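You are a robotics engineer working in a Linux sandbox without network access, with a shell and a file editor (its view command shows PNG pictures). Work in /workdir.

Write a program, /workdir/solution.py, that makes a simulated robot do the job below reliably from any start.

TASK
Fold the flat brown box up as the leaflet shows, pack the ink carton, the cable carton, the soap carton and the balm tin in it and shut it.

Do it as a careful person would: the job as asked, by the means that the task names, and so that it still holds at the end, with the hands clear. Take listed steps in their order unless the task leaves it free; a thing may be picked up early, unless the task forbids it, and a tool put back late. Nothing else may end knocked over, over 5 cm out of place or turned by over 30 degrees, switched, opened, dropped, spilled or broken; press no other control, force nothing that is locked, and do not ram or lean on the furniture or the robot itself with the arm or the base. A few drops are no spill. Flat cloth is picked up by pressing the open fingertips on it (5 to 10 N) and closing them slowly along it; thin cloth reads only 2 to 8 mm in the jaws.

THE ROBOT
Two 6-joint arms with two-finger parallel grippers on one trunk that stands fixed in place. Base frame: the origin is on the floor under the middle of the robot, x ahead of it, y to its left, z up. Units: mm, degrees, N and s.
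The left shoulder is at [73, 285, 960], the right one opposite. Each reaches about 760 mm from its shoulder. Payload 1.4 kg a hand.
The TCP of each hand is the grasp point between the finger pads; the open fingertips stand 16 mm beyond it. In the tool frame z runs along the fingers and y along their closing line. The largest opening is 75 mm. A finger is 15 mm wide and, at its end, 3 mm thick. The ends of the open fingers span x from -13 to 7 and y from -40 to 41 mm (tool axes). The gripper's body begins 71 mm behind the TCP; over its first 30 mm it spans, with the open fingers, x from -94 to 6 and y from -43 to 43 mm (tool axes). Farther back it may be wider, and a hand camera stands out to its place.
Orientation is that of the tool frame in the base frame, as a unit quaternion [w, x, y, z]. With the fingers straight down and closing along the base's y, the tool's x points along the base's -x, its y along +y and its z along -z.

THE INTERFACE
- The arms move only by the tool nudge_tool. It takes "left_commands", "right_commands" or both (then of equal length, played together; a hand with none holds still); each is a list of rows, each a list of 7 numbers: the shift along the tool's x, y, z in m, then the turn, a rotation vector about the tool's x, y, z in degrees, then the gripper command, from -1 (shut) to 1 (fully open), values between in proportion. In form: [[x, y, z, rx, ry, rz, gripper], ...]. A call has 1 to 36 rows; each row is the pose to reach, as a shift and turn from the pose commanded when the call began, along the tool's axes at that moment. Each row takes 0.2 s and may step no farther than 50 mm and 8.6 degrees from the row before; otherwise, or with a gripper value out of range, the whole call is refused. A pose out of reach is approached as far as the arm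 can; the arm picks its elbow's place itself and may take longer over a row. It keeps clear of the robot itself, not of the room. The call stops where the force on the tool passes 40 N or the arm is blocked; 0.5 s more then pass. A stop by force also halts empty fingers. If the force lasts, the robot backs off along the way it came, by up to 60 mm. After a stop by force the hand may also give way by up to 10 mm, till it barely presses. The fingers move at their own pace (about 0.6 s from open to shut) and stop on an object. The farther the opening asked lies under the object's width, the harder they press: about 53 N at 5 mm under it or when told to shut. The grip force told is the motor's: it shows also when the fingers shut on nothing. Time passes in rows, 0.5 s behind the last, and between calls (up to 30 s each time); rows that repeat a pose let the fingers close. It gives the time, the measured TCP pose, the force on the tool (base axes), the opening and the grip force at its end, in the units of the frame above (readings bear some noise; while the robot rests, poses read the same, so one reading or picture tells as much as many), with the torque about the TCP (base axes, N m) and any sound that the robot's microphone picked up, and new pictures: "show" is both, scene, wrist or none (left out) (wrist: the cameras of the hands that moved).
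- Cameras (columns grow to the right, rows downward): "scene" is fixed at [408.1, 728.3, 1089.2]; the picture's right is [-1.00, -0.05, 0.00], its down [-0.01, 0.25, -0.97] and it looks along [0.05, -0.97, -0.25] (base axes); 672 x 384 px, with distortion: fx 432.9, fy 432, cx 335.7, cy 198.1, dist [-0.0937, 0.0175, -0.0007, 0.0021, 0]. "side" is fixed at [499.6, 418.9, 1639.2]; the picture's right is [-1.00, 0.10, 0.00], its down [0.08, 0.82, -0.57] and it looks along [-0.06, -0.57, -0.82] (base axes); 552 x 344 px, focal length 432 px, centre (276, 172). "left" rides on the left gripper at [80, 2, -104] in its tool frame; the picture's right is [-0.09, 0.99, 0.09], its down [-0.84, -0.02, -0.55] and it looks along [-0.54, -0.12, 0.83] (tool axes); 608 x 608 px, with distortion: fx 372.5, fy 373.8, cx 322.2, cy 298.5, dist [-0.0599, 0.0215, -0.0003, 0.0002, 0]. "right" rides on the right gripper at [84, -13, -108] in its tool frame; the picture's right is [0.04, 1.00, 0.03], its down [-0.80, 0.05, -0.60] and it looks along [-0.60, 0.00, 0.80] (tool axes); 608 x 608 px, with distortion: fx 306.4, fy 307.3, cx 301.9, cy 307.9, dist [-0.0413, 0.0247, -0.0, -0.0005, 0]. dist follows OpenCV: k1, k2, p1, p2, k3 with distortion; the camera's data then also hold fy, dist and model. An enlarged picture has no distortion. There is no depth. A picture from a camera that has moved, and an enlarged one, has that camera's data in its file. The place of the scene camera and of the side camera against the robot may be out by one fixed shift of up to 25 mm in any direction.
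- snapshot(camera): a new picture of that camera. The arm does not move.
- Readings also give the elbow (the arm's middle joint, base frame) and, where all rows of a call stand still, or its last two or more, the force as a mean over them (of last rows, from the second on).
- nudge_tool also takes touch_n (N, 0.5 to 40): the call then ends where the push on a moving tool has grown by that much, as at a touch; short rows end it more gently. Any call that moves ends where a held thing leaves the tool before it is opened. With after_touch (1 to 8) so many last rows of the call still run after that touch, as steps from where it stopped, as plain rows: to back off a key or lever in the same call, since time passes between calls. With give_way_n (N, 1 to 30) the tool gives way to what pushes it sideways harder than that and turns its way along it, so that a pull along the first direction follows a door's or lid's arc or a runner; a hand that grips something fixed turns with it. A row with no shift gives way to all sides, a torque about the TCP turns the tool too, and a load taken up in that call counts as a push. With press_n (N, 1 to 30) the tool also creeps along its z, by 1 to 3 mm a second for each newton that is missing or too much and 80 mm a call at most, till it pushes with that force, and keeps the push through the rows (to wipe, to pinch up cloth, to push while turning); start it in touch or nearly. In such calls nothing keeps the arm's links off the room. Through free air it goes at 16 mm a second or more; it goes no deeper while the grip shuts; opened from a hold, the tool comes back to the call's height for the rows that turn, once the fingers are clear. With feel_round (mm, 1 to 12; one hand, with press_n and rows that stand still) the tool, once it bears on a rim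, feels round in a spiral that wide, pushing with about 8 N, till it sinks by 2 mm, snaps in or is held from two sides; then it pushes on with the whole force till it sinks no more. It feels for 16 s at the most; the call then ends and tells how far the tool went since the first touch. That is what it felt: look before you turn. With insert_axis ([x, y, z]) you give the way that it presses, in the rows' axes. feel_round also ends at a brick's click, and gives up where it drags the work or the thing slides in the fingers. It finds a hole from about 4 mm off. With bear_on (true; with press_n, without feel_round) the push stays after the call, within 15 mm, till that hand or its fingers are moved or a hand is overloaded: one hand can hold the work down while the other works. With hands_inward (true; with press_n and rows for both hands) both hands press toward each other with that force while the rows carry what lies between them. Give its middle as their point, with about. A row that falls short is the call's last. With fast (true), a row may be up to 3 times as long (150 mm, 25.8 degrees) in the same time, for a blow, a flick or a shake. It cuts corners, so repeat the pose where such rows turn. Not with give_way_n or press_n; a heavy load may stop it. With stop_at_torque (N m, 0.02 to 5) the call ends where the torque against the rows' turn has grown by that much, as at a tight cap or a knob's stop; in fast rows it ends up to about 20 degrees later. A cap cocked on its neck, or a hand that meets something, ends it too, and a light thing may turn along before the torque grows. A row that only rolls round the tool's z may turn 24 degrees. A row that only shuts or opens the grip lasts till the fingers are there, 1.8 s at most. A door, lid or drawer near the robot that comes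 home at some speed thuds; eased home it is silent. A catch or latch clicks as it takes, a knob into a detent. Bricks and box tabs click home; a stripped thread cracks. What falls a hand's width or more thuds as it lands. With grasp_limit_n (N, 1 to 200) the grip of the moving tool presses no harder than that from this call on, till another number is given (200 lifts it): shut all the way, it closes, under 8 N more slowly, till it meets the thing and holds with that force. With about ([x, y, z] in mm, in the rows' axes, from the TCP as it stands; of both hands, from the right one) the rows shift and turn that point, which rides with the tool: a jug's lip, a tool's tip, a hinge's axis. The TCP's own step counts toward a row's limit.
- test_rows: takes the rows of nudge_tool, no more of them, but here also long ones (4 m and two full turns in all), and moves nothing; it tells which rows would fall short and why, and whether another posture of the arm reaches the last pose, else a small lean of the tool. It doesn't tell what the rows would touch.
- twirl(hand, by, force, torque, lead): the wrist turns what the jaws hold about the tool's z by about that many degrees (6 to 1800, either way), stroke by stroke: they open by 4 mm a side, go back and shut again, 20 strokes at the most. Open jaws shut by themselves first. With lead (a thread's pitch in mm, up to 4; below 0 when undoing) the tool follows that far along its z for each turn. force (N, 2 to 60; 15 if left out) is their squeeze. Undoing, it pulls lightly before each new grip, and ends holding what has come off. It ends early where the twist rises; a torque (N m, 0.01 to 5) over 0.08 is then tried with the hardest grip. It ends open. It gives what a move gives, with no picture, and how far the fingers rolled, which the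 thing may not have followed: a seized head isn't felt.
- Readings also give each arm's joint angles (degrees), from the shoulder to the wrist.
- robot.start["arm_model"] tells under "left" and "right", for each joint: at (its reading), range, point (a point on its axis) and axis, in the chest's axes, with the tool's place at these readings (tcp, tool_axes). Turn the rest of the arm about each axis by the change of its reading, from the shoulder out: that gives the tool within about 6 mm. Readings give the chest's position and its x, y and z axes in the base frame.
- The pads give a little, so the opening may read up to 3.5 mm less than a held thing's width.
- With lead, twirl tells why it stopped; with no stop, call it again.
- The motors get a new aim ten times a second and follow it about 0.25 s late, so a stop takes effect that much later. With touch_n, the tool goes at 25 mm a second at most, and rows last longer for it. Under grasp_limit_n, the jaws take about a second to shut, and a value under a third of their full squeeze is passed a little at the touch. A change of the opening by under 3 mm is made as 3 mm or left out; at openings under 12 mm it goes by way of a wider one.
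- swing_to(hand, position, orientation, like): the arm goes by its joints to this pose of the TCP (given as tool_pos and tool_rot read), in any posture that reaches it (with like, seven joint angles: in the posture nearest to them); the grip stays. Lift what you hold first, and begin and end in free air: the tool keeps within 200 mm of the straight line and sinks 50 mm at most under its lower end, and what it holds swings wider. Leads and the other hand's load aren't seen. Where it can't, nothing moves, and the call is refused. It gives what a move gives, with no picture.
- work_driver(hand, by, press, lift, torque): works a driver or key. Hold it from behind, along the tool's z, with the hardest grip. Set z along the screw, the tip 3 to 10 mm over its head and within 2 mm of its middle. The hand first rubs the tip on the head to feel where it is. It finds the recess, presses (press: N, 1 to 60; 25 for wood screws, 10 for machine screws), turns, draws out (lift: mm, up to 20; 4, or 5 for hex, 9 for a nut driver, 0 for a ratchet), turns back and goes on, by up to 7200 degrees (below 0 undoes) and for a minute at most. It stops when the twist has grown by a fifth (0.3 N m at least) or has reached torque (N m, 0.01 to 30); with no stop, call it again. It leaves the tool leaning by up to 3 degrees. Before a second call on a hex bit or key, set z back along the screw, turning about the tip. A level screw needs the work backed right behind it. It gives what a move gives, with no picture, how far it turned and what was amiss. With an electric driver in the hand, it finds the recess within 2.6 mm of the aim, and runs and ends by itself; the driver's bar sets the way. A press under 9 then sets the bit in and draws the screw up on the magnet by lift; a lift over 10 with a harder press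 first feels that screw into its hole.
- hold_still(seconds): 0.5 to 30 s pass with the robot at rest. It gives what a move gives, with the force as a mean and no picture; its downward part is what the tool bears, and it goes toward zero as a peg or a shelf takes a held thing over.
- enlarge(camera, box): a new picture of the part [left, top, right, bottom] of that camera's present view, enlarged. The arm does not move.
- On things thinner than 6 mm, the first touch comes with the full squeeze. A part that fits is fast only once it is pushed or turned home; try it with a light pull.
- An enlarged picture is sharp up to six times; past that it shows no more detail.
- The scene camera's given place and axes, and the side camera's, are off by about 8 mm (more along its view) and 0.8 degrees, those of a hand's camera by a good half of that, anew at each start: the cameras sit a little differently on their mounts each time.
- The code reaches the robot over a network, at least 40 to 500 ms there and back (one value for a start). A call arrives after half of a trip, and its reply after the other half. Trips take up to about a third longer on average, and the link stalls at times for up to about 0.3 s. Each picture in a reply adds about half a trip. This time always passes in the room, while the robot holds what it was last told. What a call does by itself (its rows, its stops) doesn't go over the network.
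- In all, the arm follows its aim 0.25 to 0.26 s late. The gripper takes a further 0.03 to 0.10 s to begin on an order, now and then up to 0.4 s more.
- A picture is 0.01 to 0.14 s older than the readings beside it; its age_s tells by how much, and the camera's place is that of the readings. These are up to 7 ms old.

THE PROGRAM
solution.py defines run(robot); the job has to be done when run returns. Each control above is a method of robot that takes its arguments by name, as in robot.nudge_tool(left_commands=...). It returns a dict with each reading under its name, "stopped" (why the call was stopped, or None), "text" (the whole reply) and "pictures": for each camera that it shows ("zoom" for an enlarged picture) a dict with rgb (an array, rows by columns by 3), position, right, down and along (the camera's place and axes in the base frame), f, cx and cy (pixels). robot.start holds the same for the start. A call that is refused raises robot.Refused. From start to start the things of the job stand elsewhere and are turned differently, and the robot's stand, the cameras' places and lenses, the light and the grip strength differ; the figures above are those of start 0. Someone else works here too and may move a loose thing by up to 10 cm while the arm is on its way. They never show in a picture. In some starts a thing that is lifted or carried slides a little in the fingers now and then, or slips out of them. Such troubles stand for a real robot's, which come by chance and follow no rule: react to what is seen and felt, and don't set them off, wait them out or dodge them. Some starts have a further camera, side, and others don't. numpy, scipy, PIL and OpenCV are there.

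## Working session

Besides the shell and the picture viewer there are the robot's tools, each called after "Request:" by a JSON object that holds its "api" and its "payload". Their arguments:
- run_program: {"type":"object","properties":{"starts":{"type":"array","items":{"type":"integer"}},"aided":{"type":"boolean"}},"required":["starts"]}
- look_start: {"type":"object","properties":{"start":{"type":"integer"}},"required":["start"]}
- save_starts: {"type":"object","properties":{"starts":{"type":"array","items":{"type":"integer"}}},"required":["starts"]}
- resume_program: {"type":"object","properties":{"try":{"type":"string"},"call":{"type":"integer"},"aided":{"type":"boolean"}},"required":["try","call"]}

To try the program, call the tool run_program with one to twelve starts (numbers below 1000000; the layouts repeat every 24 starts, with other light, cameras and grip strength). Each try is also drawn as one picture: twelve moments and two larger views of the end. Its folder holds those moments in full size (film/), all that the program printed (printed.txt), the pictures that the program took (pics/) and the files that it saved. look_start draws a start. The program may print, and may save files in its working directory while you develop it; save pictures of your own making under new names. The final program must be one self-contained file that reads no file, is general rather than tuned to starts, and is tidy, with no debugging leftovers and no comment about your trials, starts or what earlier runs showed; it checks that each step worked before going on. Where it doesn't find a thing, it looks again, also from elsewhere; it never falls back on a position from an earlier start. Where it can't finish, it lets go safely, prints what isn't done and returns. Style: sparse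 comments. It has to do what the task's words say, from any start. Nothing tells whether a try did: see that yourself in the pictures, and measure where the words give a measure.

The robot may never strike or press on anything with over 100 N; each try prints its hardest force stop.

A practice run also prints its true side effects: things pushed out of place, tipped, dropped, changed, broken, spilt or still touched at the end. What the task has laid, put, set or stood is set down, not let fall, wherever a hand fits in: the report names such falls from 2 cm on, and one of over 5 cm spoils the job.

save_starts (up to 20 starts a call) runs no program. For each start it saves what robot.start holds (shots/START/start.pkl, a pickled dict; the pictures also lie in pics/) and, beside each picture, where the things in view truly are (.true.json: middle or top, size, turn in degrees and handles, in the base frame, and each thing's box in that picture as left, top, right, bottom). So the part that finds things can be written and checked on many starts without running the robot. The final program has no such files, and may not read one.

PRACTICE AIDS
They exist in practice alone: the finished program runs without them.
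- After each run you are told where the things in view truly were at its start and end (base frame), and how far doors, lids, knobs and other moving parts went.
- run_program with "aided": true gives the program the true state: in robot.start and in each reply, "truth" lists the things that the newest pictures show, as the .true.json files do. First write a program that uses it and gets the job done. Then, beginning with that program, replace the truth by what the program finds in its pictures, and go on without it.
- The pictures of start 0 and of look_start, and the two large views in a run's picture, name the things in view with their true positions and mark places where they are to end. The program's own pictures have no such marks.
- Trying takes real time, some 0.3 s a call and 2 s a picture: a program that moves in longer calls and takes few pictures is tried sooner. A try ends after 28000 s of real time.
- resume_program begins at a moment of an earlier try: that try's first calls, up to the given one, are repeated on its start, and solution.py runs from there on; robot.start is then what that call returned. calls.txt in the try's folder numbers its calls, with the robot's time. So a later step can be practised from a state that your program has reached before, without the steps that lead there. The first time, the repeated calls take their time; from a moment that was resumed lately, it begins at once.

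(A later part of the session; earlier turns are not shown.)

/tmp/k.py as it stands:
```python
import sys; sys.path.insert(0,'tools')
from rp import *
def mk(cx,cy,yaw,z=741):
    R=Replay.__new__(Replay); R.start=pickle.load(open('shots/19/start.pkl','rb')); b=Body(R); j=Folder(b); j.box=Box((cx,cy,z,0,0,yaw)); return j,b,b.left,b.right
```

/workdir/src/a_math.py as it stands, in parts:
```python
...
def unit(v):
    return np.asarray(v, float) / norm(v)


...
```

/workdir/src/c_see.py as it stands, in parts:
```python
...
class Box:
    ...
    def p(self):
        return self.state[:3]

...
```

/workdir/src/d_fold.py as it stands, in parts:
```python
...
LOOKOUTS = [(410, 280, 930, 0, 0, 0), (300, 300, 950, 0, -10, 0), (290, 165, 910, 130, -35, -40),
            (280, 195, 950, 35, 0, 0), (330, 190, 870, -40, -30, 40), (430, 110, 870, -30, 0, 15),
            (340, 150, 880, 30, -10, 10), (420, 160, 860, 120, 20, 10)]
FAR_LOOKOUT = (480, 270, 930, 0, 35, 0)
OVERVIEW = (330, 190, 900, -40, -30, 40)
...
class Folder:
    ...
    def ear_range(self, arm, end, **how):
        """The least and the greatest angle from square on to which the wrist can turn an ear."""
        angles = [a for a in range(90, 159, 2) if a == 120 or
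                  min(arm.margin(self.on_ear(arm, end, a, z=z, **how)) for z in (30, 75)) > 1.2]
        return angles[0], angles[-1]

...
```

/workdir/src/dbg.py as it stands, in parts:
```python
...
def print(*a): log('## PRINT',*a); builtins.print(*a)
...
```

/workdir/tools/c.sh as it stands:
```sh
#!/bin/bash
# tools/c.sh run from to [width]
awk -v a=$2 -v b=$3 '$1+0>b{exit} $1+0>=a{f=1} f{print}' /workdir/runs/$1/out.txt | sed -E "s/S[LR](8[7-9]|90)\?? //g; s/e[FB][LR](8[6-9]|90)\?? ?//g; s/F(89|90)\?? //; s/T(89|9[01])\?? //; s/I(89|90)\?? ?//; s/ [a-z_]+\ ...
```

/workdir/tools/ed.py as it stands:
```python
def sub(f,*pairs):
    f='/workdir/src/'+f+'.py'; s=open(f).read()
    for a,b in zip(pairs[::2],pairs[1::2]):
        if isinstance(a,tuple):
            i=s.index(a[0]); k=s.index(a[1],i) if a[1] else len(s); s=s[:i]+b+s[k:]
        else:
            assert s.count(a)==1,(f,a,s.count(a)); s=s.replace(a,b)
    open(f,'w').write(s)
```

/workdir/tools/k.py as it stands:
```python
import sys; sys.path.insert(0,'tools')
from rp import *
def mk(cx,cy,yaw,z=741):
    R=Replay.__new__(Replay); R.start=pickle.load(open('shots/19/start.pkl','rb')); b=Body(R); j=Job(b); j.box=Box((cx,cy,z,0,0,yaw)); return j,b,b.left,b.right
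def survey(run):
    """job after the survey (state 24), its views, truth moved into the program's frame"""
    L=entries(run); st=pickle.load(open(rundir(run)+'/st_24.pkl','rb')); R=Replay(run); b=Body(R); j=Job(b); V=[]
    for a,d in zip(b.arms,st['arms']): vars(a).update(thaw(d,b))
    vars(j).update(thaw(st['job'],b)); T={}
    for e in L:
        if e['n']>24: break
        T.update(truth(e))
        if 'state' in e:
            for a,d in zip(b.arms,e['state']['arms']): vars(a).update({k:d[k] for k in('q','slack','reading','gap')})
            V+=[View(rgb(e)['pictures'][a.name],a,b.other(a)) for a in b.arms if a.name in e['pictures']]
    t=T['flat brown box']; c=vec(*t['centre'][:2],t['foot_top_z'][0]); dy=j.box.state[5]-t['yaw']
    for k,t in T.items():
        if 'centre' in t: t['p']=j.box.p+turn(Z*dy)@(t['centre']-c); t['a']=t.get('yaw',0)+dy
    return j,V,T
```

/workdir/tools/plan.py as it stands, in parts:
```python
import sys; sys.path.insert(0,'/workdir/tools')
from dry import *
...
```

View /tmp/m.png

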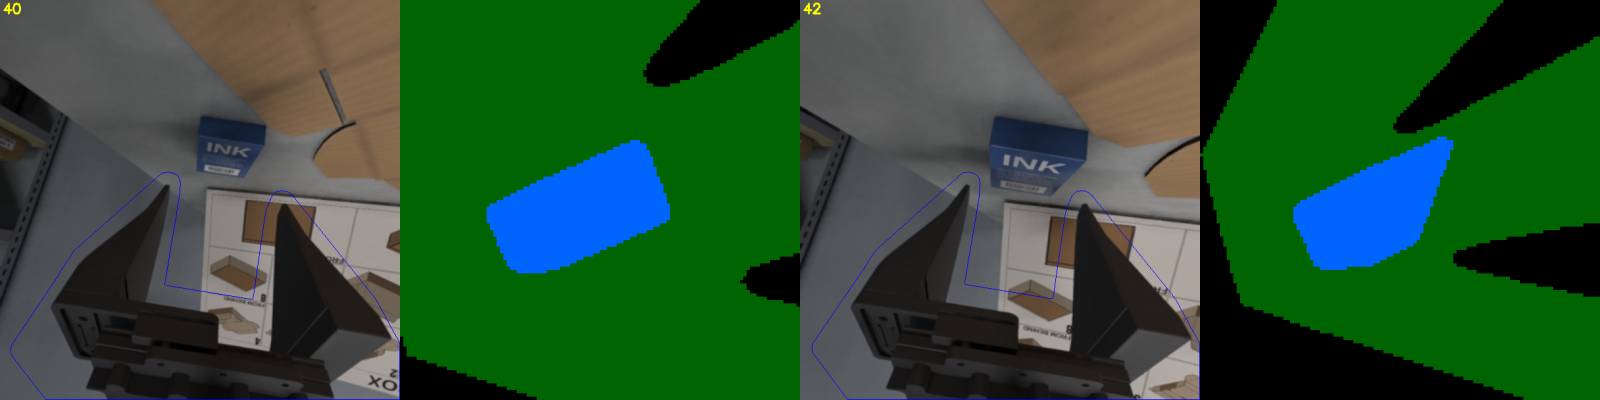

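```bash
cd /workdir && python - <<'E'
import sys; sys.path.insert(0,'tools')
from ed import sub
sub('c_table','unit(eye - top[0])[2] ** 2','unit(eye - guess.p)[2] ** 2')
sub('e_pack','''        for lookouts in (LOOKOUTS[:2], [FAR_LOOKOUT, LOOKOUTS[3]], [LOOKOUTS[2], LOOKOUTS[1], OVERVIEW]):
''','''        for lookouts, radius in ((LOOKOUTS[:2], 200), ([FAR_LOOKOUT, LOOKOUTS[3]], 300), ([LOOKOUTS[2], LOOKOUTS[1], OVERVIEW], 600)):
''','self.box.p[2], around, 200):\n                break','self.box.p[2], around, radius):\n                break')
E
cat > /tmp/q.py <<'E'
import sys; sys.path.insert(0,'/workdir/tools')
from k import *
for cy in (-35,-16,16,35):
  for cx in (385,400,410,420):
    j,b,l,r=mk(cx,cy,-90,742)
    print(cx,cy,*[f"{a.name[0]}{'FB'[e>0]}:{j.ear_range(a,e)}/{j.ear_range(a,e,spin=180)}".replace(' ','') for e in(-1,1) for a in(l,r)])
E
python /tmp/q.py; grep -E '^## (box|MISS|.*fold_ear)' runs/068_start61/out.txt | sed -n 7,22p | cut -c1-140; tools/c.sh 068_start61 198 205 150
```

```text
385 -35 lF:(90,158)/(120,120) rF:(90,158)/(120,120) lB:(90,152)/(94,158) rB:(90,144)/(90,158)
400 -35 lF:(90,158)/(120,120) rF:(90,158)/(120,120) lB:(90,152)/(92,158) rB:(90,144)/(90,158)
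410 -35 lF:(90,158)/(120,120) rF:(90,158)/(120,120) lB:(90,150)/(92,158) rB:(90,142)/(90,158)
420 -35 lF:(90,158)/(120,120) rF:(90,158)/(90,120) lB:(90,150)/(92,158) rB:(90,142)/(90,158)
385 -16 lF:(90,158)/(120,120) rF:(90,158)/(120,120) lB:(90,150)/(92,158) rB:(90,146)/(90,158)
400 -16 lF:(90,158)/(120,120) rF:(90,158)/(120,120) lB:(90,150)/(90,158) rB:(90,146)/(90,158)
410 -16 lF:(90,158)/(120,120) rF:(90,158)/(120,120) lB:(90,148)/(90,158) rB:(90,144)/(90,158)
420 -16 lF:(90,158)/(120,120) rF:(90,158)/(120,120) lB:(90,148)/(90,158) rB:(90,144)/(90,158)
385 16 lF:(90,158)/(120,120) rF:(90,158)/(120,120) lB:(90,146)/(90,158) rB:(90,150)/(92,158)
400 16 lF:(90,158)/(120,120) rF:(90,158)/(120,120) lB:(90,146)/(90,158) rB:(90,150)/(90,158)
410 16 lF:(90,158)/(120,120) rF:(90,158)/(120,120) lB:(90,144)/(90,158) rB:(90,148)/(90,158)
420 16 lF:(90,158)/(120,120) rF:(90,158)/(120,120) lB:(90,144)/(90,158) rB:(90,148)/(90,158)
385 35 lF:(90,158)/(120,120) rF:(90,158)/(120,120) lB:(90,144)/(90,158) rB:(90,152)/(94,158)
400 35 lF:(90,158)/(120,120) rF:(90,158)/(120,120) lB:(90,144)/(90,158) rB:(90,152)/(92,158)
410 35 lF:(90,158)/(120,120) rF:(90,158)/(120,120) lB:(90,142)/(90,158) rB:(90,150)/(92,158)
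420 35 lF:(90,158)/(90,120) rF:(90,158)/(120,120) lB:(90,142)/(90,158) rB:(90,150)/(92,158)
## box 409,-19,743,-92 err [-0.9 -1.4  0.   0.4] sup 0.83 
## 149 325s fold_ear(left,-1) | 420,-17,745,-92,0 SL88 SR87 eFL85 eFR-33 eBL-34 eBR-33
## box 410,-16,743,-93 err [-0.9 -1.   0.  -0.2] sup 0.78 eFR91/86
## 163 368s fold_ear(right,-1) | 421,-15,745,-92,0 SL88 SR87 eFL85 eFR86 eBL-34 eBR-33
## MISS 171 Missed('the left hand cannot reach [475.  45. 818.]')
## box 408,-16,743,-93 err [-1.7  0.   0.  -0.1] sup 0.72 eFR91/85 T6/0
## box 405,-20,743,-92 err [-1.9  0.4  0.   0.1] sup 0.76 eFR91/85
## 196 455s fold_ear(left,1) | 417,-20,745,-92,0 SL87 SR87 eFL85 eFR85 eBL88 eBR-33
## MISS 205 Missed("a finger came down on the card's edge")
## box 407,-20,743,-90 err [-1.6 -1.8  0.  -0.3] sup 0.84 eFR91/85 F-5/-0 T5/0
## box 404,-19,743,-89 err [-1.4 -2.2  0.   0.3] sup 0.83 eFR91/85 eBR79/85 F-6/0 T7/0
## 236 571s fold_ear(right,1) | 416,-17,745,-89,0 SL87 SR86 eFL85 eFR85 eBL88 eBR85
## box 422,-6,743,-101 err [-0.  -0.6  0.   0.5] sup 0.85 F26/32 T10/1
## box 398,-17,743,-90 err [-0.2 -1.1  0.   0.1] sup 0.78 F24/31 T11/1
## box 399,-14,743,-91 err [ 0.7 -0.1  0.  -0.2] sup 0.70 
## box 401,-15,743,-91 err [ 0.6 -0.4  0.   0. ] sup 0.81 
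198 pin L -46,-30,0 d -4,-2,-3 f 0,0,-13 g0 | 417,-20,745,-92,0 eFL85 eFR85 eBR-33
199 hop R 114,68,36 d 2,-1,0 f 0,0,3 g75 | 417,-20,745,-92,0 eFL85 eFR85 eBR-33
200 fold_ear R 87,84,31 d 5,0,1 f -1,0,1 g9 | 417,-20,745,-92,0 SR92 eFL85 eFR85 eBR25
201 grip R 87,84,31 d 5,-1,1 f -1,0,0 g2 | 417,-20,745,-92,0 SR91 eFL85 eFR85 eBR35
202 twist_ear R 84,58,31 d -1,18,1 f 0,-4,5 g7 | 418,-18,746,-90,1 SR82 eFL85 eFR85 eBR131
203 twist_ear R 77,73,30 d 6,10,0 f -1,-2,4 g3 | 418,-18,745,-90,0 SR85 eFL85 eFR85 
204 twist_ear R 76,63,69 d 5,0,-1 f -1,-1,6 g25 | 418,-18,745,-90,0 SR84 eFL85 eFR85 eBR75
205 hop R 49,56,41 d -3,-3,11 f -5,2,-14 g45 | 418,-18,745,-90,0 SR92 eFL85 eFR85 eBR68
## MISS 205 Missed("a finger came down on the card's edge")
```

```bash
cd /workdir && ls && wc -l src/*.py && df -h . | tail -1
```

```text
__pycache__
old
pics
runs
shots
solution.py
src
start0
tools
    70 src/a_math.py
   256 src/b_arm.py
    75 src/base0.py
   361 src/c_see.py
   189 src/c_table.py
     1 src/cal.py
   546 src/d_fold.py
   112 src/dbg.py
    49 src/dbg0.py
    21 src/e1.py
    16 src/e2.py
    30 src/e3.py
    31 src/e4.py
    18 src/e5.py
    20 src/e6.py
    24 src/e7.py
     7 src/e8.py
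    21 src/e9.py
   403 src/e_pack.py
    38 src/kin0.py
  2288 total
/dev/vda        252G  7.0G   75G   9% /
```

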